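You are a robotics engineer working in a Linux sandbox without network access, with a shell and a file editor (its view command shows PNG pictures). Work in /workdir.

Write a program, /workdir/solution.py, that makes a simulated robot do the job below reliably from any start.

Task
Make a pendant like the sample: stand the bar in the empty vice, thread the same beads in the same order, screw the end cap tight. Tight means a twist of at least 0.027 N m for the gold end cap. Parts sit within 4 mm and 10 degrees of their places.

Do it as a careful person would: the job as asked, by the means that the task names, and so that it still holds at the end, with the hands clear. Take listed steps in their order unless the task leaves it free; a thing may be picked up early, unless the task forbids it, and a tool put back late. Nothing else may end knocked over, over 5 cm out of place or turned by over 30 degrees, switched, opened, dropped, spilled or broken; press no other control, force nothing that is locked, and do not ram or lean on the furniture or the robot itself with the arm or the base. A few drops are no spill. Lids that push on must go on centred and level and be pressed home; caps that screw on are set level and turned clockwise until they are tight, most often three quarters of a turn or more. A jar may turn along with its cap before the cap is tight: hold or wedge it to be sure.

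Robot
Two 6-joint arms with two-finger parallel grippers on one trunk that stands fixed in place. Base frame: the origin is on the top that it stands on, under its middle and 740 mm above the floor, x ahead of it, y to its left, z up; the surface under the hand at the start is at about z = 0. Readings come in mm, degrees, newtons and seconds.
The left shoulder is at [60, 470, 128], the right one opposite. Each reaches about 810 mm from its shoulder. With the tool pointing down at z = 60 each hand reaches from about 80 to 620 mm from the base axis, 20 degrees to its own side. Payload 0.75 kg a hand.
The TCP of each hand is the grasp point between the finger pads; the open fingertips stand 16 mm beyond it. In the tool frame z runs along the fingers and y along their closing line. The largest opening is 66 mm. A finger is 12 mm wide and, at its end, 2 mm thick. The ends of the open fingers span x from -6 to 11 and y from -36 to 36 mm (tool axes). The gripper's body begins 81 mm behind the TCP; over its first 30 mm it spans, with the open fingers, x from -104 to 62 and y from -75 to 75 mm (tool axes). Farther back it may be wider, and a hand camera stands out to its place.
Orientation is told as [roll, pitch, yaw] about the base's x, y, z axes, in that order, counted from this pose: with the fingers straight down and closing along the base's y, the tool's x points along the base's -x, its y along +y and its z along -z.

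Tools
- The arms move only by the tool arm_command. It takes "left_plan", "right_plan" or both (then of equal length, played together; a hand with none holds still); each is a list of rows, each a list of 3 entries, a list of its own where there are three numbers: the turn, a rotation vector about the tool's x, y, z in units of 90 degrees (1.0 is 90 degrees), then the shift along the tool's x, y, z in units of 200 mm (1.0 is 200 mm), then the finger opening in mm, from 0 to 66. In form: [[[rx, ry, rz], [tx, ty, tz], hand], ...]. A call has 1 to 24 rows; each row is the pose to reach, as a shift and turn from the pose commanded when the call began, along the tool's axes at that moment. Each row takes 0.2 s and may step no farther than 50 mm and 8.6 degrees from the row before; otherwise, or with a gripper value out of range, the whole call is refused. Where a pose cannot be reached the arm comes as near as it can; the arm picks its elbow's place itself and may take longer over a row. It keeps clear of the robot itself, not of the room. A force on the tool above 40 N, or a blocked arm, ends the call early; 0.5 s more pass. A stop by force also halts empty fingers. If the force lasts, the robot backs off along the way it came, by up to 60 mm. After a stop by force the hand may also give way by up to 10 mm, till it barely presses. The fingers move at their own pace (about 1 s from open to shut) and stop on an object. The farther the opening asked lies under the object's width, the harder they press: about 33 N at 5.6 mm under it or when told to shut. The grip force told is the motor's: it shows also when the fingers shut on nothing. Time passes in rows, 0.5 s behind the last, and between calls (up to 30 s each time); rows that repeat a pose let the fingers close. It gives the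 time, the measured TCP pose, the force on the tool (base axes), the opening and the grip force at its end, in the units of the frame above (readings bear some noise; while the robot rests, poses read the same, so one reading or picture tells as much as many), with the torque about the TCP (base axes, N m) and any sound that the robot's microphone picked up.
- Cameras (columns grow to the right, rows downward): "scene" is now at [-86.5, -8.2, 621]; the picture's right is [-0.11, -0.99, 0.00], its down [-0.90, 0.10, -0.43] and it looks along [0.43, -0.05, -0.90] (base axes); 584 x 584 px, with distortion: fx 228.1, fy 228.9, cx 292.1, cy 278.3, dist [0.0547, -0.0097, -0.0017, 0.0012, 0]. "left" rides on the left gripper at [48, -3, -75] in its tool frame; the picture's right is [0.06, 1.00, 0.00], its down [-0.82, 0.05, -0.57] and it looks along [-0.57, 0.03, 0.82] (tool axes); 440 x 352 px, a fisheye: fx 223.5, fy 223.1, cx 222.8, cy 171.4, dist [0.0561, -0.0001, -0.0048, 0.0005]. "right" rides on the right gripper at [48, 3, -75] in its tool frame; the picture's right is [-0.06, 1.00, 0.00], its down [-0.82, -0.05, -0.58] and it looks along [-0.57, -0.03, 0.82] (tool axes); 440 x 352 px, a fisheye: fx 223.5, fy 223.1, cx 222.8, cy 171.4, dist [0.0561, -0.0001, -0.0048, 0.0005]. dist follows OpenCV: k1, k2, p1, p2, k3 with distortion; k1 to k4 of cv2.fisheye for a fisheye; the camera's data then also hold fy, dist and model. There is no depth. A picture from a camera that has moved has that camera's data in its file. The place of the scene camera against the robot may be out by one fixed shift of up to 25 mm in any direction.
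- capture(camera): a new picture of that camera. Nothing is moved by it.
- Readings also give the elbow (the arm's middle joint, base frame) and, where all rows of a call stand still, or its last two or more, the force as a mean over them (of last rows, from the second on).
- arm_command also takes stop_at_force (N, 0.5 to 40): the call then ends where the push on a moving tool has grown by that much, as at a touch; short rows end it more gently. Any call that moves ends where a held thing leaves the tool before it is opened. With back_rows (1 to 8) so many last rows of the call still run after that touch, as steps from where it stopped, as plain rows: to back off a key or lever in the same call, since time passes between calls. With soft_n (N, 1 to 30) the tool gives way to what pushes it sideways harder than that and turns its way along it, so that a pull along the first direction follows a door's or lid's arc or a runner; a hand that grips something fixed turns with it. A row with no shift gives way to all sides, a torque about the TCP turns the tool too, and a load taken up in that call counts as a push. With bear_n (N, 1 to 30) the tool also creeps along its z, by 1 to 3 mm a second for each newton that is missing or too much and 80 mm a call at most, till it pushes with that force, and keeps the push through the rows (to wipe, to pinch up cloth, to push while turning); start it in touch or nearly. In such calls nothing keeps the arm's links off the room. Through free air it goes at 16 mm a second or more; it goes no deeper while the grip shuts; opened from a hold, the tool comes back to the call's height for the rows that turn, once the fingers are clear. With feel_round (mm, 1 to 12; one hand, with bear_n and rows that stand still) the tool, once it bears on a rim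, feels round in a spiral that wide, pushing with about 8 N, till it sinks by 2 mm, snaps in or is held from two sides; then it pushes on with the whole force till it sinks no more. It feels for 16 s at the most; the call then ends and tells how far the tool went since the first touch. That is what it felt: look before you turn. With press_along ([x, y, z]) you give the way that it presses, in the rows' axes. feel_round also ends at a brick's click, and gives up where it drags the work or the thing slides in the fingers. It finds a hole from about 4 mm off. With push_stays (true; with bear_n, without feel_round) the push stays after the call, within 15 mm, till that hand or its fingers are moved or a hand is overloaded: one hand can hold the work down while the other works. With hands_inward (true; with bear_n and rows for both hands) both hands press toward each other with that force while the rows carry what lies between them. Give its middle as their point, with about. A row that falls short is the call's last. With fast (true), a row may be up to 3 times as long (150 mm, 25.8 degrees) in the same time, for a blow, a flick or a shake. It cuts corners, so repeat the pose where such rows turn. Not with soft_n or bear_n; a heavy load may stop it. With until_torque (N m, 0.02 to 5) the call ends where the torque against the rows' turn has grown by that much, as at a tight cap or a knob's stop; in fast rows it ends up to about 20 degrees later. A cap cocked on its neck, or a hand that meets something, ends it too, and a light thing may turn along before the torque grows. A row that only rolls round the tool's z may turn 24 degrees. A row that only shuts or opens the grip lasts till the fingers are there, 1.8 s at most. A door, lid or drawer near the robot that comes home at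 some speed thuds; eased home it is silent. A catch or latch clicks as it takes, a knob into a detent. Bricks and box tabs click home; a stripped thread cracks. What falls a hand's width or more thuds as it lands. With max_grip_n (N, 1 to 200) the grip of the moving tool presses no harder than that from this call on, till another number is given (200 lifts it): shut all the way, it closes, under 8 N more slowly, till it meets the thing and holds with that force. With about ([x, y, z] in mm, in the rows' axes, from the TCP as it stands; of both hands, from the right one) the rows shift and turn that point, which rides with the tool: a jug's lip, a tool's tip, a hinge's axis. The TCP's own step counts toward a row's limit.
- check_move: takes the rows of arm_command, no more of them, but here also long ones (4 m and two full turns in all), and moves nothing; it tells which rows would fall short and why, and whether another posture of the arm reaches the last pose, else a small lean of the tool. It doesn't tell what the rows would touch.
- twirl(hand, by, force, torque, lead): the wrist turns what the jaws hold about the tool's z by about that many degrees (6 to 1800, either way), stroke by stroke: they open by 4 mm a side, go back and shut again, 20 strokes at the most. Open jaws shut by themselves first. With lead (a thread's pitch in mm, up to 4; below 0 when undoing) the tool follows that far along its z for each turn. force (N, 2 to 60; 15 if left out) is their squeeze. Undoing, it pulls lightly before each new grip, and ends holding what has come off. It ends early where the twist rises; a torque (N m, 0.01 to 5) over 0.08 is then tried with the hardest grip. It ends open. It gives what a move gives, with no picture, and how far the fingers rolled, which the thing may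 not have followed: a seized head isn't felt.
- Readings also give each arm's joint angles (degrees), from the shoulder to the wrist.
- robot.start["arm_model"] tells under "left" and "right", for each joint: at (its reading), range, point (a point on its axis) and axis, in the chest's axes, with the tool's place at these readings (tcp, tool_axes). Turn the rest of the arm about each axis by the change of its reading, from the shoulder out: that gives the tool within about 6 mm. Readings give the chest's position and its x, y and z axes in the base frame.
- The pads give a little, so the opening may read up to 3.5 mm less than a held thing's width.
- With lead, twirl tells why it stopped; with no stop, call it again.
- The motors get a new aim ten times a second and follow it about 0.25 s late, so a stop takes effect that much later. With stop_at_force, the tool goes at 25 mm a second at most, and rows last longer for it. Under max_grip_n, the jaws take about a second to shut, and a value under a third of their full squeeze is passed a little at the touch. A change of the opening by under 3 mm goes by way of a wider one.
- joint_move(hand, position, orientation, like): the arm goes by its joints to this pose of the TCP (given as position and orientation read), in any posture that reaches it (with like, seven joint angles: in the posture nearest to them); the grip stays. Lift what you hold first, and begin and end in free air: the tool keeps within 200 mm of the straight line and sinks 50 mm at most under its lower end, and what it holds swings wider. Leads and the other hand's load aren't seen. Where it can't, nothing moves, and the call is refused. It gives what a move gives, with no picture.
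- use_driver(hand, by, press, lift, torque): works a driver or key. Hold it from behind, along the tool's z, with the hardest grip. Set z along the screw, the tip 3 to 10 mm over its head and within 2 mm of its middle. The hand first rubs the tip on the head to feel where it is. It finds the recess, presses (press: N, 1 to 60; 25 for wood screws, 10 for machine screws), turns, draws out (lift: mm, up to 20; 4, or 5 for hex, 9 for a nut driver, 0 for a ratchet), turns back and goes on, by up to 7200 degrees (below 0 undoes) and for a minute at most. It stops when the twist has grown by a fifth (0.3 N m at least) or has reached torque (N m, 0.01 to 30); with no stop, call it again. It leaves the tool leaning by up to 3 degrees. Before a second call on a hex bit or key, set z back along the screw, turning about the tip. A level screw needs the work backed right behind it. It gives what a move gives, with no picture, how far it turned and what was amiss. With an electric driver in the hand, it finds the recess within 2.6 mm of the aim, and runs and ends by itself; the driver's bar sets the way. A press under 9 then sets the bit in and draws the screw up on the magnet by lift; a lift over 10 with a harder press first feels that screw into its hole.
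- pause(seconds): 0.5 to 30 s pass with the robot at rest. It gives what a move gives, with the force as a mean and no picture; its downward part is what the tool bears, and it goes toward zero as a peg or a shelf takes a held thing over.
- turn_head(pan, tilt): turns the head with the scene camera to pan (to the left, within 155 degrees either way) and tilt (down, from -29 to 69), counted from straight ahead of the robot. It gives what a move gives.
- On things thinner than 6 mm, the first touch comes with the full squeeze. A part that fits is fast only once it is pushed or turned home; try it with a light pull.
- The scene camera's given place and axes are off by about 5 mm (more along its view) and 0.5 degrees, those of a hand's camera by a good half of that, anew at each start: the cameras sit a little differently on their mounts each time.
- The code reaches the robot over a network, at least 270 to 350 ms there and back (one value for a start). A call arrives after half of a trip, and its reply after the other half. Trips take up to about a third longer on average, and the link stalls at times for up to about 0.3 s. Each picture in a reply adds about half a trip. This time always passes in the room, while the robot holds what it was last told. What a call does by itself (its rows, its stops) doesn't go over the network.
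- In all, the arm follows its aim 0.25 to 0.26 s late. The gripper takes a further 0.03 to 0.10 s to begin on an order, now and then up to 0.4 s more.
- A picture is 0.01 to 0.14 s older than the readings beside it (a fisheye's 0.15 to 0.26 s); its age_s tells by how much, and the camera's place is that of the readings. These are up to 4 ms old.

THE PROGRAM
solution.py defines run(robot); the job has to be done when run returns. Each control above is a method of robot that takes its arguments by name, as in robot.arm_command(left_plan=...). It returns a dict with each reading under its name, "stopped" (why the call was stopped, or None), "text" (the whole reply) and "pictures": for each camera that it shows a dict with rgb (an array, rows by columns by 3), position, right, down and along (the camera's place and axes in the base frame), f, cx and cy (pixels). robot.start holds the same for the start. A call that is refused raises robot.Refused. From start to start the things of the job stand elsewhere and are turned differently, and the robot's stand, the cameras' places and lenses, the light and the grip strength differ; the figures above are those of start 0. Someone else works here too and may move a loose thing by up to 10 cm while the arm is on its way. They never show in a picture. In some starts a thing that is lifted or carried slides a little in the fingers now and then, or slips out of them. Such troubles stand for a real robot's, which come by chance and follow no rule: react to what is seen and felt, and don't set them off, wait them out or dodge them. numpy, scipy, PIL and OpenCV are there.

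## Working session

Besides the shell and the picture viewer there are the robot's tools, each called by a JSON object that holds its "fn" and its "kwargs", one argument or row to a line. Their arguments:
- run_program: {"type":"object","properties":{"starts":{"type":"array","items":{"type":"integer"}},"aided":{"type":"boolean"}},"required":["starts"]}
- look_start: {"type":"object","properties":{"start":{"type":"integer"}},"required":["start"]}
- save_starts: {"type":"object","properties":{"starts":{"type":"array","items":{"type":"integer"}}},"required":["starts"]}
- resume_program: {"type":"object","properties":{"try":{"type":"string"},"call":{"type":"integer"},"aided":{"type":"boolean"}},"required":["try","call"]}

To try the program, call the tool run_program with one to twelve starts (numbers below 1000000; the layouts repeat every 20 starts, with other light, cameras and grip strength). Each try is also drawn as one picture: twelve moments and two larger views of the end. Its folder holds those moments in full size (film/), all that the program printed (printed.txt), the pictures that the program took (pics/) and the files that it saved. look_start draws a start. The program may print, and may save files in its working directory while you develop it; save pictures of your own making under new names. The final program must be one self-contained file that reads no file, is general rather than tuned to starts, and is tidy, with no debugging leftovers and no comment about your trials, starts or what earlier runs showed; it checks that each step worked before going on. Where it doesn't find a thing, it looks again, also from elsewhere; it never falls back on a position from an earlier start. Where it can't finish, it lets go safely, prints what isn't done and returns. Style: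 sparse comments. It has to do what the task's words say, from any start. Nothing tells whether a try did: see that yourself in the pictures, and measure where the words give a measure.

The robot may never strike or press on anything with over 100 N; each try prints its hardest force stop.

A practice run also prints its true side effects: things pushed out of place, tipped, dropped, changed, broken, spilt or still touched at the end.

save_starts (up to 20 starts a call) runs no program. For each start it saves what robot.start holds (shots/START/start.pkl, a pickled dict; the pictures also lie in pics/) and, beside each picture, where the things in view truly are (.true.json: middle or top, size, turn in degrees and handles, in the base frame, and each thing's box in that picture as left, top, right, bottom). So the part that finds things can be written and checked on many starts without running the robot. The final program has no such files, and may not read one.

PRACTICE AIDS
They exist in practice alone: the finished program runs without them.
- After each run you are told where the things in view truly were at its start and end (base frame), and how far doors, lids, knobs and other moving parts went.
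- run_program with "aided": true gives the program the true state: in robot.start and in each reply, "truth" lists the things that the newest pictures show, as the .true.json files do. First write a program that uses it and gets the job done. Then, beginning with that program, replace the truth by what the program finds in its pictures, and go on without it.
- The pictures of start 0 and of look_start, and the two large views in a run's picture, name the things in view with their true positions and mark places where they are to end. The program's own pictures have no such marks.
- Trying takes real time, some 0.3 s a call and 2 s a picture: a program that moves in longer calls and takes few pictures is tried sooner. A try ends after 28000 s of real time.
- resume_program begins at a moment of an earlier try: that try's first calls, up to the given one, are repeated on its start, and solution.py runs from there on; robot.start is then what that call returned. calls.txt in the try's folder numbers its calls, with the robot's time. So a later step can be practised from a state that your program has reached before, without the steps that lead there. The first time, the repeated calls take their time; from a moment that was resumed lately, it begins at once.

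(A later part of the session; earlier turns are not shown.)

```bash
cd /workdir && cat src/a_core.py src/b_arm.py
```

```text
"""Make a bead pendant like the sample: bar into the vice, beads onto the bar, cap screwed tight.

Lengths are in mm and angles in degrees, in the robot's base frame unless said otherwise.
"""
import cv2
import numpy as np
from scipy import ndimage
from scipy.optimize import least_squares
from scipy.spatial.transform import Rotation

UP = np.array([0.0, 0.0, 1.0])
TOOL_DOWN = np.diag([-1.0, 1.0, -1.0])


class Trouble(Exception):
    """A step that did not work and cannot be made good."""


# ---------------------------------------------------------------- geometry

def rot_y(deg):
    c, s = np.cos(np.radians(deg)), np.sin(np.radians(deg))
    return np.array([[c, 0, s], [0, 1, 0], [-s, 0, c]])


def rot_z(deg):
    c, s = np.cos(np.radians(deg)), np.sin(np.radians(deg))
    return np.array([[c, -s, 0], [s, c, 0], [0, 0, 1]])


def from_rotvec(deg):
    return cv2.Rodrigues(np.radians(np.asarray(deg, float)))[0]


def to_rotvec(R):
    return Rotation.from_matrix(R).as_rotvec(degrees=True)


def wrap(deg, period=360.0):
    return (deg + period / 2) % period - period / 2


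def norm(v):
    return np.linalg.norm(v, axis=-1)


def unit(v):
    return v / np.maximum(norm(v), 1e-9)[..., None]


def heading(v):
    return np.degrees(np.arctan2(v[1], v[0]))


def flat_dir(deg):
    return rot_z(deg)[:, 0]


def at_height(p, z):
    return np.array([p[0], p[1], z], float)


def tool_axes(yaw, lean=0.0):
    """Fingers down, the camera looking towards `yaw`; with `lean` the tips swing that way too."""
    return rot_z(yaw) @ rot_y(-lean) @ TOOL_DOWN


def yaw_of(R):
    return heading(R[:, 1]) - 90


# ---------------------------------------------------------------- pictures

class View:
    """A picture together with the place and axes of its camera."""

    def __init__(self, picture):
        self.rgb = np.asarray(picture["rgb"])
        self.focal = np.array([picture["f"], picture.get("fy", picture["f"])], float)
        self.middle = np.array([picture["cx"], picture["cy"]], float)
        self.dist = np.array(picture.get("dist", np.zeros(5)), float)
        self.fisheye = picture.get("model") == "fisheye"
        self.pos = np.array(picture["position"], float)
        u, _, vt = np.linalg.svd(np.array([picture["right"], picture["down"], picture["along"]]).T)
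        self.R = u @ vt

    def pixel(self, local):
        k = self.dist
        if self.fisheye:
            r = np.maximum(np.hypot(local[..., 0], local[..., 1]), 1e-9)
            t = np.arctan2(r, local[..., 2])
            s = t * t
            xy = local[..., :2] * (t * (1 + s * (k[0] + s * (k[1] + s * (k[2] + s * k[3])))) / r)[..., None]
        else:
            x, y = np.moveaxis(local[..., :2] / np.maximum(local[..., 2:], 1e-3), -1, 0)
            s = np.minimum(x * x + y * y, 4.0)
            g = 1 + s * (k[0] + s * (k[1] + s * k[4]))
            xy = np.stack([x * g + 2 * k[2] * x * y + k[3] * (s + 2 * x * x),
                           y * g + 2 * k[3] * x * y + k[2] * (s + 2 * y * y)], -1)
        return xy * self.focal + self.middle

    def project(self, points):
        return self.pixel((np.asarray(points, float) - self.pos) @ self.R)

    def ray(self, uv):
        uv = np.asarray(uv, float)
        guess = (uv - self.middle) / self.focal
        for _ in range(12):
            if self.fisheye:
                t = np.maximum(norm(guess), 1e-9)[..., None]
                local = np.concatenate([guess * np.sin(t) / t, np.cos(t)], -1)
            else:
                local = unit(np.concatenate([guess, np.ones_like(guess[..., :1])], -1))
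            guess = guess + 0.85 * (uv - self.pixel(local)) / self.focal
        return local @ self.R.T

    def hit(self, uv, z):
        d = self.ray(uv)
        return self.pos + d * ((z - self.pos[2]) / np.minimum(d[..., 2], -1e-3))[..., None]

    def px_per_mm(self, point):
        return self.focal[0] / norm(np.asarray(point) - self.pos)

    def inside(self, uv, margin=0):
        h, w = self.rgb.shape[:2]
        return ((uv[..., 0] >= margin) & (uv[..., 0] <= w - 1 - margin)
                & (uv[..., 1] >= margin) & (uv[..., 1] <= h - 1 - margin))


def sample(image, uv):
    """Bilinear values of a float32 image at any array of pixels."""
    flat = np.asarray(uv, np.float32).reshape(-1, 2)
    pad = np.zeros((-len(flat) % 1024, 2), np.float32)
    grid = np.concatenate([flat, pad]).reshape(-1, 1024, 2)
    out = cv2.remap(image, grid, None, cv2.INTER_LINEAR, borderMode=cv2.BORDER_REPLICATE)
    return out.reshape(-1, *image.shape[2:])[:len(flat)].reshape(uv.shape[:-1] + image.shape[2:])


def find_edges(image, uv, normal, reach, sign=0):
    """Offsets along the normals to the strongest steps in the image, and their strengths.

    With a sign, only steps that rise (1) or fall (-1) along the normal count.
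    """
    t = np.arange(-reach - 1.5, reach + 1.51, 0.25)
    values = sample(image, uv[:, None] + t[None, :, None] * normal[:, None])
    step = values[:, 4:] - values[:, :-4]
    if step.ndim == 3:
        step = norm(step)
    else:
        sign = np.reshape(sign, (-1, 1))
        step = np.where(sign, np.maximum(step * sign, 0), np.abs(step))
    t = t[2:-2]
    best = (step * (np.abs(t) <= reach) * (1 - 0.3 * np.abs(t) / reach)).argmax(1)
    peak = step[np.arange(len(uv)), best]
    weight = np.maximum(step - 0.6 * peak[:, None], 0) * (np.abs(t[None] - t[best][:, None]) < 1.8)
    return (weight * t).sum(1) / (weight.sum(1) + 1e-9), peak


def fit_outline(image, outline, x0, reaches, spread, sign=0, faint=0.0):
    """Fit parameters so that outline(x) -> (pixels, normals, valid) lies on edges of the image.

    Returns the parameters and the share of the valid points that met an edge.
    """
    x0 = np.array(x0, float)
    x, share = x0.copy(), 0.0
    for reach in reaches:
        uv, normal, valid = outline(x)
        offset, strength = find_edges(image, uv, normal, reach, sign)
        use = valid & (strength > faint)
        if use.sum() < len(x) + 3:
            return x, 0.0
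        target = uv + normal * offset[:, None]

        def misfit(y):
            return np.r_[((outline(y)[0] - target) * normal).sum(1)[use], (y - x0) / spread * 0.3]

        fit = least_squares(misfit, x, loss="cauchy", f_scale=max(0.35, reach / 8), max_nfev=12)
        x = fit.x
        share = (np.abs(fit.fun[:use.sum()]) < 0.6).sum() / valid.sum()
    return x, share


def outline_of(view, points, tangents, shift=0.0):
    """Pixels and unit normals (to the left of the tangents, seen from the camera) of 3D edge points."""
    uv = view.project(points + shift)
    d = unit(view.project(points + shift + 0.01 * unit(tangents)) - uv)
    return uv, np.stack([d[..., 1], -d[..., 0]], -1)


def along_edges(edges, count):
    """Points and tangents spread over straight edges, leaving out their ends."""
    t = np.linspace(0.12, 0.88, count)[:, None]
    points = np.concatenate([a + t * (b - a) for a, b in edges])
    return points, np.repeat([b - a for a, b in edges], count, axis=0)


# ---------------------------------------------------------------- arms

TIP_Z = 16.0
TIPS = np.array([0.0, 0.0, TIP_Z])
LEAST_BEND = 18.0
OPEN = 66.0
ROLL_LIMIT = 165.0
# Edges of a finger's end in the tool frame, y counted from the pad.
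FINGER_EDGES = np.array([[[12.3, 11.3, -3.3], [8.6, 1.9, 15.9]],
                         [[8.6, -0.1, 15.9], [-1.1, -0.1, 15.9]],
                         [[-1.1, -0.1, 15.9], [-11.8, 3.0, -13.3]]])
FRICTION = np.array([0.24, 0.55, 0.5, 0.1, 0.12, 0.3])
SAG = np.array([0.0, 1.15, 0.6, 0.2, 0.0, 0.0])


class Arm:
    """One arm: its kinematics, the errors of its readings, its moves and its camera.

    Poses handed in and out are true ones; the robot's own numbers are called read or aimed.
    """

    def __init__(self, robot, side):
        self.robot, self.side = robot, side
        model = robot.start["arm_model"][side]
        joint = np.array(model["point"], float)
        self.shoulder = joint[1] + robot.start["chest position"]
        self.upper, self.fore = norm(joint[3] - joint[1]), norm(joint[5] - joint[3])
        self.hand = norm(np.array(model["tcp"]) - joint[5])
        self.offsets = np.zeros(6)
        self.flex = np.zeros(6)
        self.white = np.ones(3)
        self.opening = OPEN
        self.read(robot.start)
        self.aim = self.forward(self.q)
        self.aim_known = False
        self.lag = np.zeros(6)
        first = View(robot.start["pictures"][side])
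        p, R = self.forward(self.q)
        self.told_mount = self.cam_pos, self.cam_R = R.T @ (first.pos - p), R.T @ first.R

    # kinematics

    def forward(self, q):
        plane = rot_z(q[0])
        fore = plane @ rot_y(q[1] + q[2])
        R = fore @ rot_z(q[3]) @ rot_y(q[4]) @ rot_z(q[5])
        wrist = self.shoulder + self.upper * (plane @ rot_y(q[1]))[:, 2] + self.fore * fore[:, 2]
        return wrist + self.hand * R[:, 2], R

    def inverse(self, p, R):
        d = p - self.hand * R[:, 2] - self.shoulder
        a, b, c = self.upper, self.fore, norm(d)
        bend = np.arccos(np.clip((c * c - a * a - b * b) / (2 * a * b), -1, 1))
        lift = np.arctan2(np.hypot(d[0], d[1]), d[2]) - np.arctan2(b * np.sin(bend), a + b * np.cos(bend))
        arm = [heading(d), np.degrees(lift), np.degrees(bend)]
        W = (rot_z(arm[0]) @ rot_y(arm[1] + arm[2])).T @ R
        wrist = [np.arctan2(W[1, 2], W[0, 2]), np.arccos(np.clip(W[2, 2], -1, 1)), np.arctan2(W[2, 1], -W[2, 0])]
        return np.r_[arm, np.degrees(wrist)]

    def loads(self, q):
        """How much the hand's weight bears on each joint, near 1 at most."""
        p, R = self.forward(q)
        plane = rot_z(q[0])
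        mass = p - 120 * R[:, 2] - 20 * R[:, 0]
        wrist = p - self.hand * R[:, 2]
        elbow = self.shoulder + self.upper * (plane @ rot_y(q[1]))[:, 2]
        fore = plane @ rot_y(q[1] + q[2])
        joints = [(self.shoulder, plane[:, 1], 600), (elbow, plane[:, 1], 300),
                  (wrist, fore[:, 2], 100), (wrist, (fore @ rot_z(q[3]))[:, 1], 100)]
        return np.array([0] + [(axis[1] * (mass - at)[0] - axis[0] * (mass - at)[1]) / arm
                               for at, axis, arm in joints] + [0])

    def true_pose(self, q):
        return self.forward(q + self.offsets + self.flex * self.loads(q))

    def joints_for(self, p, R):
        q = self.inverse(p, R) - self.offsets
        return q - self.flex * self.loads(q)

    def can_reach(self, p, R, bend=LEAST_BEND):
        q = self.joints_for(p, R)
        return bool(bend < q[2] < 158 and -80 < q[1] < 78 and abs(q[3]) < 100 and 12 < q[4] < 121
                    and abs(q[5]) < ROLL_LIMIT)

    def within_reach(self, p, R):
        """The pose itself or, where it lies too far out, the same fingertips with the hand leaning."""
        tips = p + R @ TIPS
        axis = unit(np.cross(tips - self.shoulder, UP))
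        for lean in np.arange(0, 45, 0.5):
            turned = from_rotvec(axis * lean) @ R
            if self.joints_for(tips - turned @ TIPS, turned)[2] > LEAST_BEND:
                break
        return tips - turned @ TIPS, turned

    # readings

    def read(self, reply):
        self.reply = reply
        R = Rotation.from_euler("xyz", reply[self.side + "_orientation"], degrees=True).as_matrix() @ TOOL_DOWN
        self.q = self.inverse(np.array(reply[self.side + "_position"], float), R)
        self.width = reply[self.side + "_width"]

    @property
    def pose(self):
        return self.true_pose(self.q)

    def point(self, local):
        p, R = self.pose
        return p + R @ local

    def look(self):
        return self.view_of(self.robot.capture(camera=self.side)["pictures"][self.side])

    def view_of(self, picture):
        view = View(picture)
        R = view.R @ self.told_mount[1].T
        self.q = self.inverse(view.pos - R @ self.told_mount[0], R)
        view.arm, view.q, view.width = self, self.q.copy(), self.width
        return self.place_view(view)

    def place_view(self, view):
        view.tool = p, R = self.true_pose(view.q)
        view.pos, view.R = p + R @ self.cam_pos, R @ self.cam_R
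        return view

    def find_own_fingers(self, views):
        """Correct the camera's place on the hand by where the open fingertips show."""
        found = []
        for view in views:
            p, R = view.tool
            edges = []
            for side in (-1, 1):
                ends = (FINGER_EDGES + [0, view.width / 2, 0]) * [1, side, 1]
                edges += list(ends if side < 0 else ends[:, ::-1])
            points, tangents = along_edges(edges, 10)

            def outline(x):
                uv, normal = outline_of(view, p + (points - x) @ R.T, tangents @ R.T)
                return uv, normal, np.ones(len(uv), bool)

            grey = cv2.GaussianBlur(view.rgb.astype(np.float32).mean(2), (0, 0), 0.6)
            shift, share = fit_outline(grey, outline, np.zeros(3), (24, 14, 8, 4, 3, 3), 8.0, sign=1)
            if share > 0.8:
                found.append(shift)
        if found:
            self.cam_pos = self.cam_pos + np.median(found, axis=0)
        return len(found)

    # moves

    def send(self, aims, opening=None, **options):
        """Play joint aims as rows. Returns the reply of the last call."""
        self.opening = self.opening if opening is None else float(opening)
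        poses = [self.forward(q) for q in aims]
        for i in range(0, len(poses), 24):
            p0, R0 = self.aim
            rows = [[(to_rotvec(R0.T @ R) / 90).tolist(), (R0.T @ (p - p0) / 200).tolist(), self.opening]
                    for p, R in poses[i:i + 24]]
            reply = self.robot.arm_command(**{self.side + "_plan": rows}, **options)
            self.read(reply)
            self.aim = poses[i:i + 24][-1]
            if reply["stopped"] or "out of reach" in reply["text"]:
                self.lose_aim()
                break
        return self.reply

    def lose_aim(self):
        self.lag = np.zeros(6)
        self.aim, self.aim_known = self.forward(self.q - self.sag(self.q)), False

    def regain_aim(self):
        """Rows are relative; a joint move is the only order that names an absolute pose."""
        p, R = self.forward(self.q - self.sag(self.q))
        angles = Rotation.from_matrix(R @ TOOL_DOWN).as_euler("xyz", degrees=True)
        self.read(self.robot.joint_move(hand=self.side, position=p.tolist(), orientation=angles.tolist(),
                                        like=self.reply[self.side + "_joint angles"]))
        self.aim, self.aim_known, self.lag = (p, R), True, np.zeros(6)

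    def sag(self, q):
        return SAG * self.loads(q)

    def line(self, p, R, step, start=None):
        """True poses along a straight line; the roll takes the way that its joint allows."""
        p0, R0 = self.pose if start is None else start
        q0, q1 = self.inverse(p0, R0), self.inverse(p, R)
        turn = wrap(q1[0] - q0[0]) - (q1[5] - q0[5])
        rest = to_rotvec(R0.T @ rot_z(-turn) @ R)
        if norm(rest) > 60:
            spin = to_rotvec(R @ R0.T)[2]
            turn += wrap(spin - turn)
            rest = to_rotvec(R0.T @ rot_z(-turn) @ R)
        n = int(max(1, np.ceil(norm(p - p0) / step), np.ceil((abs(turn) + norm(rest)) / 6.5)))
        return [(p0 + t * (p - p0), rot_z(t * turn) @ R0 @ from_rotvec(t * rest)) for t in np.arange(1, n + 1) / n]

    def follow(self, poses, opening=None, hold=1, **options):
        """Go through true poses, aiming each joint ahead by its friction and sag."""
        aims, last = [], self.q
        for pose in poses:
            q = self.joints_for(*self.within_reach(*pose))
            self.lag = np.clip(self.lag + 4 * (q - last), -FRICTION, FRICTION)
            aims.append(q + self.lag - self.sag(q))
            last = q
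        return self.send(aims + aims[-1:] * hold, opening, **options)

    def move(self, p, R=None, opening=None, step=25.0, **options):
        return self.follow(self.line(np.asarray(p, float), self.pose[1] if R is None else R, step), opening, **options)

    def swung(self, local, z):
        """The joint readings at which the shoulder alone has brought the tool's point `local` to height z."""
        q, shoulder = self.q.copy(), np.eye(6)[1]
        for _ in range(3):
            here, there = (p[2] + R[2] @ local for p, R in map(self.true_pose, (q, q + shoulder)))
            q += shoulder * (z - here) / (there - here)
        return q

    def resting_aim(self):
        """The present aim without the lead that would let the big joints creep."""
        aim = self.inverse(*self.aim) - self.lag * [1, 1, 1, 0, 0, 0]
        self.lag[:3] = 0
        return aim

    def steer(self, point, local, tolerance=0.5):
        """Aim the tool's point `local` at `point` with the wrist, which has the least friction.

        A difference in height is left to the shoulder.
        """
        for _ in range(6):
            q = self.swung(local, point[2])
            here, *nudged = [(p + R @ local)[:2] for p, R in map(self.true_pose, q + np.eye(6)[[0, 3, 4]] * [[0], [1], [1]])]
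            if norm(point[:2] - here) < tolerance:
                break
            aim = self.resting_aim()
            aim[3:5] += 0.7 * np.linalg.solve((nudged - here).T, point[:2] - here)
            self.send([aim])

    def swing(self, local, z):
        """Raise or lower the tool's point `local` by the shoulder alone, the other joints held by their friction."""
        aim, q = self.resting_aim(), self.swung(local, z)
        self.lag[1] = np.sign(q[1] - self.q[1]) * FRICTION[1]
        turn = np.eye(6)[1] * ((q + self.lag - self.sag(q))[1] - aim[1])
        steps = int(np.ceil(abs(turn[1]) / 0.3))
        return self.send([aim + turn * min(1, k / steps) for k in range(1, steps + 2)])

    def grip(self, opening, **options):
        return self.send([self.resting_aim()] * 2, opening, **options)
```

```bash
cd /workdir && cat src/g_job.py
```

```text
# ---------------------------------------------------------------- the job

PART_OPENING, BAR_OPENING = 28.0, 20.0
# How far above its foot the pads pinch the bar.
PIN = 32.0
# Where the rod's tip is in the tool frame for the pictures that find it.
ROD_SIGHTS = np.array([[30.0, 22, -10], [26, 0, -2], [30, -22, -10]])
# Offsets for one try after another, in case what is seen is a little out.
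SEARCH = np.array([[0, 0], [0, 0], [0.9, 0], [-0.9, 0], [0, 0.9], [0, -0.9], [0, 0], [1.2, 1.2], [-1.2, -1.2],
                   [1.2, -1.2], [-1.2, 1.2], [0, 0], [2, 0], [-2, 0]])


class Slipped(Exception):
    """What the hand held is no longer in it."""


class Load:
    """What a hand holds: a point of it and its axes, in the tool frame."""

    def __init__(self, arm, kind, point, axes):
        p, R = arm.pose
        self.arm, self.kind, self.point, self.axes = arm, kind, R.T @ (point - p), R.T @ axes
        self.point[1] = 0

    def pose(self, point, axes, local=np.zeros(3)):
        """The tool's pose that brings the point `local` of the load to `point`, its axes to `axes`."""
        return pose_with(self.point + self.axes @ local, point, axes @ self.axes.T)

    def where(self, local=np.zeros(3)):
        return self.arm.point(self.point + self.axes @ local)

    def check(self):
        if self.arm.width < 5.0:
            raise Slipped


class Bar(Load):
    """The bar in the hand. Its point is its foot; it can slide and swivel between the pads."""

    def __init__(self, arm, foot, axes):
        super().__init__(arm, "bar", foot, axes)
        self.pin = self.point + self.axes @ UP * PIN

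    def axes_for(self, feet):
        up = unit((self.pin - feet) * [1, 0, 1])
        across = unit(np.cross(up, self.axes[:, 0]))
        return np.stack([np.cross(across, up), across, up], -1)

    def see(self, views):
        def score(feet):
            fits = [bar_score(view, view.tool[0] + feet @ view.tool[1].T, view.tool[1] @ self.axes_for(feet))
                    for view in views]
            return np.mean(fits, axis=0) - 0.03 * norm(feet - self.point)

        foot, sureness = climb(score, self.point * [1, 0, 1], (12, 0.8), 0.4, np.arange(-4, 10.1, 0.5))
        self.point, self.axes = foot, self.axes_for(foot)
        return sureness > 1.2


class Job:
    def __init__(self, robot):
        self.robot = robot
        self.arms = [Arm(robot, side) for side in ("left", "right")]
        self.site = Site(self.arms)
        self.busy = None
        self.stack = []
        self.stations = {}
        self.lost_at = []

    # getting about

    def go(self, arm, pose, opening=None, beside=(), hanging=0.0, hold=2):
        """Take the hand to a pose, the other hand out of the way."""
        if self.busy not in (None, arm):
            self.park(self.busy)
        self.busy = arm
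        wide = max(arm.width, opening or 0)
        arm.follow(route(arm, pose, wide, obstacles(self.site, *beside), hanging), opening, hold=hold)

    def park(self, arm):
        self.go(arm, mirrored(arm, *PARK), hold=0)
        arm.regain_aim()
        self.busy = None

    def nearer_arm(self, point):
        return min(self.arms, key=lambda arm: norm(arm.shoulder - point[:3]))

    def look_at(self, arm, point, local, opening=None, yaws=YAWS, lean=0.0, beside=(), hanging=0.0):
        """A picture with `point` at the tool's point `local`, or from higher up where there is no room."""
        points = obstacles(self.site, *beside)
        options = []
        for yaw in yaws:
            for height in (0, 20, 45, 80, 120):
                pose = arm.within_reach(*raised(pose_with(local, point, tool_axes(yaw, lean)), height))
                cost = awkwardness(arm, [pose], opening or arm.width, points, 12.0)
                options.append((cost + height / 2, pose))
        self.go(arm, cheapest(options, "look there"), opening, beside, hanging)
        return arm.look()

    # the sample

    def read_sample(self):
        site, arm = self.site, self.nearer_arm(self.site.sample)
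        foot = site.sample + UP * (COLLAR - SEAT)
        views, yaws = [], YAWS
        for _ in range(4):
            views.append(self.look_at(arm, foot + UP * 80, np.array([-42.0, 0, 8]), OPEN, yaws, lean=25))
            yaws = [yaw for yaw in yaws if abs(wrap(yaw - yaw_of(arm.pose[1]))) > 40]
            orders = [read_order(stack_colours(seen, foot))[1] for seen in (views, views[-1:], views[:-1] or views)]
            if len(views) > 1 and orders[0] == orders[1] == orders[2]:
                break
        return orders[0]

    # the vice

    def see_vice(self, arm, hanging=0.0, yaws=YAWS):
        """Bring the vice's place up to date from above it."""
        site = self.site
        for _ in range(3):
            height = BAR + 20 if site.bar_in_vice else 70 + hanging
            view = self.look_at(arm, site.vice[:3], np.array([30.0, 0, height]), yaws=yaws, hanging=hanging)
            if self.refit_vice([view], (5, 2.5, 1.2)):
                return view
            self.seek_vice()
        raise Trouble("the vice is not to be found")

    def refit_vice(self, views, reaches):
        tilt = 2.0 if norm(self.site.vice[4:]) > 3 else 0.05
        vice, share = fit_edges(views, vice_edges, self.site.vice, np.array([5, 5, 0.3, 5, tilt, tilt]), reaches)
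        if share > 0.5:
            self.site.vice = vice
        return share > 0.5

    def seek_vice(self):
        site = self.site
        views = self.look_about(self.busy, site.vice[:3])
        site.vice = place_vice(views, site.board, find_vice(*mosaic(views), site.sample))[0]

    def look_about(self, arm, point):
        """Pictures from high above of all within a hand's length of the point."""
        views = []
        for turn in (0, 120, 240, 60):
            target = at_height(point + 45 * flat_dir(turn), BOARD_Z)
            yaws = heading(point - arm.shoulder) + np.array([0, 45, -45, 90, -90]) + 30 * (turn - 120) / 120
            views.append(self.look_at(arm, target, np.array([30.0, 0, 190]), yaws=yaws))
        return views

    def level_vice(self):
        """Draw a vice that is propped on the board's edge off it, so that it stands flat."""
        site = self.site
        for _ in range(4):
            arm = self.nearer_arm(site.vice)
            self.see_vice(arm)
            if norm(site.vice[4:]) < 3:
                return
            foot = site.vice[:3] - vice_axes(site.vice) @ UP * VICE_TOP
            shift = site.board.outward(foot) * (VICE_RADIUS + 6 - site.board.beyond(foot))
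            held = site.vice[:3] - vice_axes(site.vice) @ UP * 9
            end = at_height(foot + shift, VICE_TOP - 9)
            points = obstacles(site, "vice")
            options = []
            for turn in (0, 90, 180, 270):
                opening = VICE_BLOCK[1 if turn % 180 == 0 else 0] + 18
                grasp = pose_with(TIPS + [3.5, 0, 0], held, vice_axes(site.vice) @ tool_axes(turn))
                flat = pose_with(TIPS + [3.5, 0, 0], end, tool_axes(site.vice[3] + turn))
                options.append((awkwardness(arm, [grasp, flat], opening, points), (grasp, flat, opening)))
            grasp, flat, opening = cheapest(options, "take hold of the vice")
            self.go(arm, (grasp[0] - 25 * grasp[1][:, 2], grasp[1]), opening)
            arm.move(*grasp, step=6)
            arm.grip(0)
            arm.move(*raised(grasp, 4), step=2)
            arm.move(flat[0] + UP * (grasp[0][2] + 3 - flat[0][2]), grasp[1], step=3)
            arm.move(*flat, step=2)
            arm.grip(opening)
            site.vice = np.r_[at_height(arm.point(TIPS + [3.5, 0, 0]), VICE_TOP), site.vice[3], 0, 0]
            arm.move(*raised(arm.pose, 25), step=8)
        raise Trouble("the vice does not stand flat")

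    # the bar

    def plan_bar(self):
        """The arm and the tool's axes with which to take the bar, so that it can also be set in the vice."""
        site, options = self.site, []
        points = obstacles(site, "bar", "holder", "vice")
        for arm in self.arms:
            for lean in (0, 10, 20, 30):
                for turn in np.arange(0, 360, 15):
                    held = tool_axes(turn, lean)
                    costs = []
                    for slot, flips in ((site.holder, (0,)), (site.vice, (0, 180))):
                        costs.append(min(awkwardness(
                            arm, [self.bar_grasp(slot, rot_z(slot[3] + flip) @ held, h) for h in (0, 20)],
                            BAR_OPENING, points) for flip in flips))
                    cost = sum(costs) + lean + 12 * abs(np.sin(np.radians(turn)))
                    options.append((cost, (arm, rot_z(site.holder[3]) @ held)))
        return cheapest(options, "bring the bar to the vice")

    @staticmethod
    def bar_grasp(slot, R, height=0.0):
        return pose_with(np.array([3.5, 0, TIP_Z - 3]), slot[:3] + UP * (PIN - SEAT - 4 + height), R)

    def take_bar(self):
        site = self.site
        arm, R = self.plan_bar()
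        for _ in range(3):
            self.go(arm, self.bar_grasp(site.holder, R, 80), BAR_OPENING)
            self.refit_holder(arm.look())
            arm.move(*self.bar_grasp(site.holder, R, 25), step=8, hold=2)
            self.refit_holder(arm.look())
            grasp = self.bar_grasp(site.holder, R)
            arm.move(*grasp, step=5)
            arm.steer(at_height(grasp[0] + R @ TIPS, arm.point(TIPS)[2]), TIPS, 1.0)
            arm.grip(0)
            bar = Bar(arm, site.holder[:3] - UP * SEAT, rot_z(site.holder[3]))
            if arm.width < 4.5:
                arm.move(*raised(arm.pose, 24), step=3, hold=2)
                if bar.see([arm.look()]):
                    return bar
            arm.grip(BAR_OPENING)
            arm.move(*raised(grasp, 80), step=8)
        raise Trouble("the bar is not in its holder")

    def refit_holder(self, view):
        holder, share = fit_edges([view], holder_edges, self.site.holder, np.array([5, 5, 0.3, 3]), (4, 2, 1.2), blueness)
        if share > 0.5:
            self.site.holder = holder

    def set_bar(self, bar):
        """Hook one corner of the tab into the slot, slide it to the slot's end, then right the bar and push it home."""
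        site, arm = self.site, bar.arm
        corner = np.array([TAB, 0, 0])

        def pose(along, across, depth, tilt):
            slot = rot_z(site.vice[3] + flip)
            return bar.pose(site.vice[:3] + slot @ [along, across, -depth], slot @ rot_y(tilt), corner)

        def reached():
            return rot_z(site.vice[3] + flip).T @ (bar.where(corner) - site.vice[:3]) * [1, 1, -1]

        def ramp(a, b, steps):
            return [pose(*(np.array(a) + (np.array(b) - a) * t)) for t in np.arange(1, steps + 1) / steps]

        views = [self.see_vice(arm, hanging=25)]
        if not bar.see(views):
            raise Slipped
        points, options = obstacles(site, "bar", "vice"), []
        for flip in (0, 180):
            options.append((awkwardness(arm, [pose(5, 0, -12, 12), pose(TAB, 0, SEAT, 0)], BAR_OPENING, points), flip))
        flip = cheapest(options, "set the bar in the vice")
        self.go(arm, pose(5, 0, -12, 12), hanging=25)
        for across in (0, 0, 0.8, -0.8, 0, 1.5, -1.5, 0.4, -0.4, 2.2, -2.2, 0):
            views.append(arm.look())
            self.refit_vice(views[-1:], (4, 2, 1.2))
            if not bar.see(views):
                raise Slipped
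            views = []
            arm.move(*pose(5, across, -3, 12), step=3)
            target = site.vice[:3] + rot_z(site.vice[3] + flip) @ [5, across, 0]
            arm.steer(at_height(target, bar.where(corner)[2]), bar.point + bar.axes @ corner)
            arm.follow(ramp((5, across, -3, 12), (5, across, 3.2, 12), 4))
            if reached()[2] < 1.9:
                arm.follow([pose(5, across + y, 3.2, 12) for y in (0.7, 1.4, 2, 1, 0, -0.7, -1.4, -2, -1, 0)])
            if reached()[2] > 1.9:
                arm.follow(ramp((5, across, 3.2, 12), (TAB + 1, across, 4.2, 12), 5))
                over = max(reached()[0] - TAB, 0.5) + 1
                righted = TAB + over, across, 4.5, -np.degrees(over / PIN)
                arm.follow(ramp((TAB + over - 0.5, across, 4.2, 12), righted, 8)
                           + ramp(righted, np.add(righted, [0, 0, SEAT - 4, 0]), 5))
            if reached()[2] > SEAT - 4.5:
                arm.grip(BAR_OPENING)
                site.bar_in_vice = True
                arm.move(*raised(arm.pose, 80), step=8)
                return
            arm.move(*raised(arm.pose, max(reached()[2], 0) + 5), step=3)
            arm.move(*pose(5, 0, -12, 12), step=4, hold=2)
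        raise Trouble("the bar does not go into the vice")

    def plan_stations(self):
        """For each arm that can work at the rod, what that costs and the tool's axes for it."""
        points = obstacles(self.site, "bar", "vice")
        tip = self.rod_foot() + UP * BAR
        places = list(ROD_SIGHTS) + [TIPS + 14 * UP, TIPS - 62 * UP]
        best = {arm: min((awkwardness(arm, [pose_with(local, tip, tool_axes(yaw)) for local in places],
                                      PART_OPENING, points, 20.0), yaw) for yaw in YAWS) for arm in self.arms}
        least = cheapest([(cost, cost) for cost, _ in best.values()], "work at the vice")
        self.stations = {arm: (cost - least, tool_axes(yaw)) for arm, (cost, yaw) in best.items() if cost < least + 50}

    def rod_foot(self):
        return self.site.vice[:3] - UP * SEAT

    def stack_top(self):
        """Height of the threaded beads' top over the bar's foot."""
        return COLLAR + sum(shape_of(kind)[1] for kind in self.stack)

    def find_rod(self, arm, R):
        """The rod's tip, from pictures close beside it, and those pictures."""
        tip = self.rod_foot() + UP * BAR
        above = pose_with(np.array([30.0, 0, TIP_Z + 14]), tip, R)
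        self.go(arm, above, beside=["bar"], hold=0)
        views = []
        for local in ROD_SIGHTS:
            arm.move(*pose_with(local, tip, R), step=9, hold=2)
            views.append(arm.look())
        arm.move(*above, step=9, hold=0)
        self.refit_vice(views, (3, 1.5, 1.2))
        foot, free = self.rod_foot(), BAR - self.stack_top()
        expected, spread = foot + UP * BAR, 4.0
        if self.stack:
            kind = self.stack[-1]
            height = self.stack_top() - shape_of(kind)[1] / 2
            middle, fit = climb(lambda middles: np.mean([part_score(view, kind, middles) for view in views], 0),
                                foot + UP * height, 7 * height / BAR, 0.5)
            self.debug = fit, top_colour(views, Part(kind, middle))
            expected, spread = foot + (middle - foot) * BAR / height, BAR / height

        def score(tips):
            return (np.mean([rod_score(view, foot, tips, free - 3) for view in views], axis=0)
                    - 0.1 * norm((tips - expected) / [spread, spread, 1.5]) ** 2)

        tip, sureness = climb(score, expected, 1.7 * spread + 0.4, 0.4, np.arange(-1.5, 1.6, 0.5))
        return tip, sureness, views

    # small parts

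    def part_grasp(self, part, R):
        """The tool's pose for gripping a part, the fingertips just clear of what it rests on."""
        radius, height = shape_of(part.kind)
        floor = part.middle[2] - (height / 2 if part.axis[2] > 0.5 else radius)
        p, R = pose_with(np.array([0.5 if part.kind == "gold" else 2.5, 0, TIP_Z - height / 2 + 2]), part.middle, R)
        return p + UP * max(0.0, floor + 2 - (p + TIP_CORNERS @ R.T)[:, 2].min()), R

    def points_about(self, part):
        points = obstacles(self.site, part)
        if part.middle[2] < BOARD_Z:
            rim = self.site.board.place(rectangle(BOARD_SIZE, 0.0, (120, 50))[0] * [1, 1, 0])
            points = np.r_[points, rim]
        return points

    def plan_grasp(self, part):
        """The arm and the tool's axes for taking a part: if it can be, upright with an arm that reaches the rod."""
        points, options = self.points_about(part), []
        for arm in self.arms:
            for lean in (0, 12, 24):
                for yaw in YAWS:
                    R = tool_axes(yaw, lean)
                    cost = awkwardness(arm, [self.part_grasp(part, R)], PART_OPENING, points)
                    cost += self.stations[arm][0] if arm in self.stations and not lean else 70 + lean
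                    options.append((cost, (arm, R)))
        return cheapest(options, f"take the {part.kind} part")

    def examine(self, arm, part, R):
        """Look at a part from close by and bring its place up to date. False if it is not there."""
        site, height = self.site, shape_of(part.kind)[1]
        yaws = [yaw_of(R)]
        views = [self.look_at(arm, part.middle, np.array(local), PART_OPENING, yaws, beside=[part])
                 for local in ([40.0, 0, 55], [3.0, 0, 40])]
        fits = []
        for level in (0.0, BOARD_Z):
            guess = at_height(part.middle, level + height / 2)
            if site.board.beyond(guess) * (1 if level else -1) < 8:
                fits.append(climb(lambda middles: np.mean([part_score(view, part.kind, middles) for view in views], 0),
                                  guess, 7, 0.5))
        part.middle = max(fits, key=lambda fit: fit[1])[0]
        self.scores = [part_score(view, part.kind, part.middle[None])[0] for view in views]
        return min(self.scores) > 0.5

    def pick(self, arm, part, R):
        grasp = self.part_grasp(part, R)
        self.go(arm, raised(grasp, 16), PART_OPENING, beside=[part], hold=0)
        arm.move(*grasp, step=4)
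        arm.steer(at_height(grasp[0] + R @ TIPS, arm.point(TIPS)[2]), TIPS, 0.9)
        arm.grip(0)
        load = Load(arm, part.kind, part.middle, rot_z(yaw_of(R)))
        arm.move(*raised(arm.pose, 20), step=5)
        return load

    def ferry(self, load):
        """Set a part down where it can be taken upright for threading."""
        site, arm = self.site, load.arm
        points, options = obstacles(site), []
        radius, height = shape_of(load.kind)
        for spot in grid(180, 20) + [260, 0, 0]:
            spot[2] = site.board.level(spot) + height / 2
            room = min(norm(points[:, :2] - spot[:2]).min(), abs(site.board.beyond(spot)) + 10, norm(spot[:2] - site.vice[:2]) - 30)
            if room > 20 and any(worker.can_reach(*pose_with(TIPS, spot, tool_axes(heading(spot - worker.shoulder))), 35)
                                 for worker in self.stations):
                for turn in (0, 45, -45):
                    axes = rot_z(heading(spot - arm.shoulder) + turn)
                    cost = awkwardness(arm, [load.pose(spot, axes)], PART_OPENING, points)
                    options.append((cost + max(0, 45 - room), (spot, axes)))
        spot, axes = cheapest(options, "hand a part over")
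        self.go(arm, load.pose(spot + UP * 14, axes), hold=0)
        load.check()
        arm.move(*load.pose(spot - UP * 0.7, axes), step=3)
        arm.grip(PART_OPENING)
        site.parts.insert(0, Part(load.kind, at_height(load.where(), spot[2]), 100.0))
        arm.move(*raised(arm.pose, 20), step=5, hold=0)

    def seek_parts(self, kind):
        """Look for a part of this kind: about where one was last, then all over the table."""
        site = self.site
        for place in self.lost_at[::-1][:2] + [None]:
            if place is None:
                views = self.look_all_over()
            else:
                views = self.look_about(self.nearer_arm(place), place)
            for view in views:
                view.spots = small_things(view)
            for part in site.gather_spots(views):
                if part.strength > 6 * len(views) ** 0.7 + 10:
                    site.parts = [old for old in site.parts if norm(old.middle - part.middle) > 9] + [part]
            if any(part.kind == kind for part in site.parts):
                return
        raise Trouble(f"no {kind} part is to be found")

    def look_all_over(self):
        views = []
        for arm in self.arms:
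            for pose in SURVEY:
                self.go(arm, mirrored(arm, *pose), OPEN)
                views.append(arm.look())
        return views

    def fetch(self, kind):
        """Get a part of this kind, upright, into a hand that reaches the rod."""
        site = self.site
        for _ in range(10):
            if not any(part.kind == kind for part in site.parts):
                self.seek_parts(kind)
            part = next(part for part in site.parts if part.kind == kind)
            arm, R = self.plan_grasp(part)
            load = self.pick(arm, part, R) if self.examine(arm, part, R) else None
            site.parts.remove(part)
            if load is None or arm.width < 5:
                self.lost_at.append(part.middle)
            elif arm in self.stations and R[2, 2] < -0.999:
                return load
            else:
                self.ferry(load)
        raise Trouble(f"the {kind} part cannot be picked up")

    def see_load(self, load, views):
        """Bring the held part's place in the fingers up to date."""
        def score(points):
            return np.mean([part_score(view, load.kind, view.tool[0] + points @ view.tool[1].T,
                                       view.tool[1] @ load.axes[:, 2]) for view in views], axis=0)

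        load.point, sureness = climb(lambda points: score(points) - 0.1 * points[:, 1] ** 2, load.point * [1, 0, 1], 4, 0.4)
        return sureness

    def enter(self, load):
        """Get the rod's tip into the hole of the held part, by light pecks, looking anew before each."""
        arm, R = load.arm, self.stations[load.arm][1]
        axes = R @ load.axes
        foot = -UP * shape_of(load.kind)[1] / 2
        self.see_vice(arm, yaws=[yaw_of(R)])
        for offset in SEARCH:
            load.check()
            tip, sureness, views = self.find_rod(arm, R)
            if sureness < 0.25:
                raise Trouble("the rod is not to be seen")
            self.see_load(load, views)
            target = tip + rot_z(yaw_of(R))[:, :2] @ offset
            arm.move(*load.pose(target + UP * 14, axes, foot), step=7, hold=0)
            arm.move(*load.pose(target + UP * 6, axes, foot), step=3)
            arm.steer(target, load.point + load.axes @ foot, 0.35)
            arm.swing(load.point + load.axes @ foot, tip[2] - 6)
            load.check()
            if tip[2] - load.where(foot)[2] > 2.4:
                return axes
            arm.swing(load.point + load.axes @ foot, tip[2] + 10)
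        raise Trouble(f"the {load.kind} part does not go onto the rod")

    def thread(self, kind):
        load = self.fetch(kind)
        arm, axes = load.arm, self.enter(load)
        seat = self.rod_foot() + UP * (self.stack_top() + shape_of(kind)[1] / 2)
        arm.move(*load.pose(seat + UP * 2, axes), step=4)
        arm.grip(PART_OPENING)
        self.stack.append(kind)
        arm.move(*pose_with(load.point + 22 * UP, self.rod_foot() + UP * BAR, self.stations[arm][1]), step=8, hold=2)
        arm.look()
        arm.regain_aim()

    def run(self):
        site = self.site
        for arm in self.arms:
            arm.regain_aim()
        site.look_round(SURVEY)
        self.busy = self.arms[1]
        site.survey()
        order = self.read_sample()
        print("The sample, from the vice up:", ", ".join(order))
        self.level_vice()
        self.set_bar(self.take_bar())
        self.plan_stations()
        for kind in order:
            self.thread(kind)
        self.close()
```

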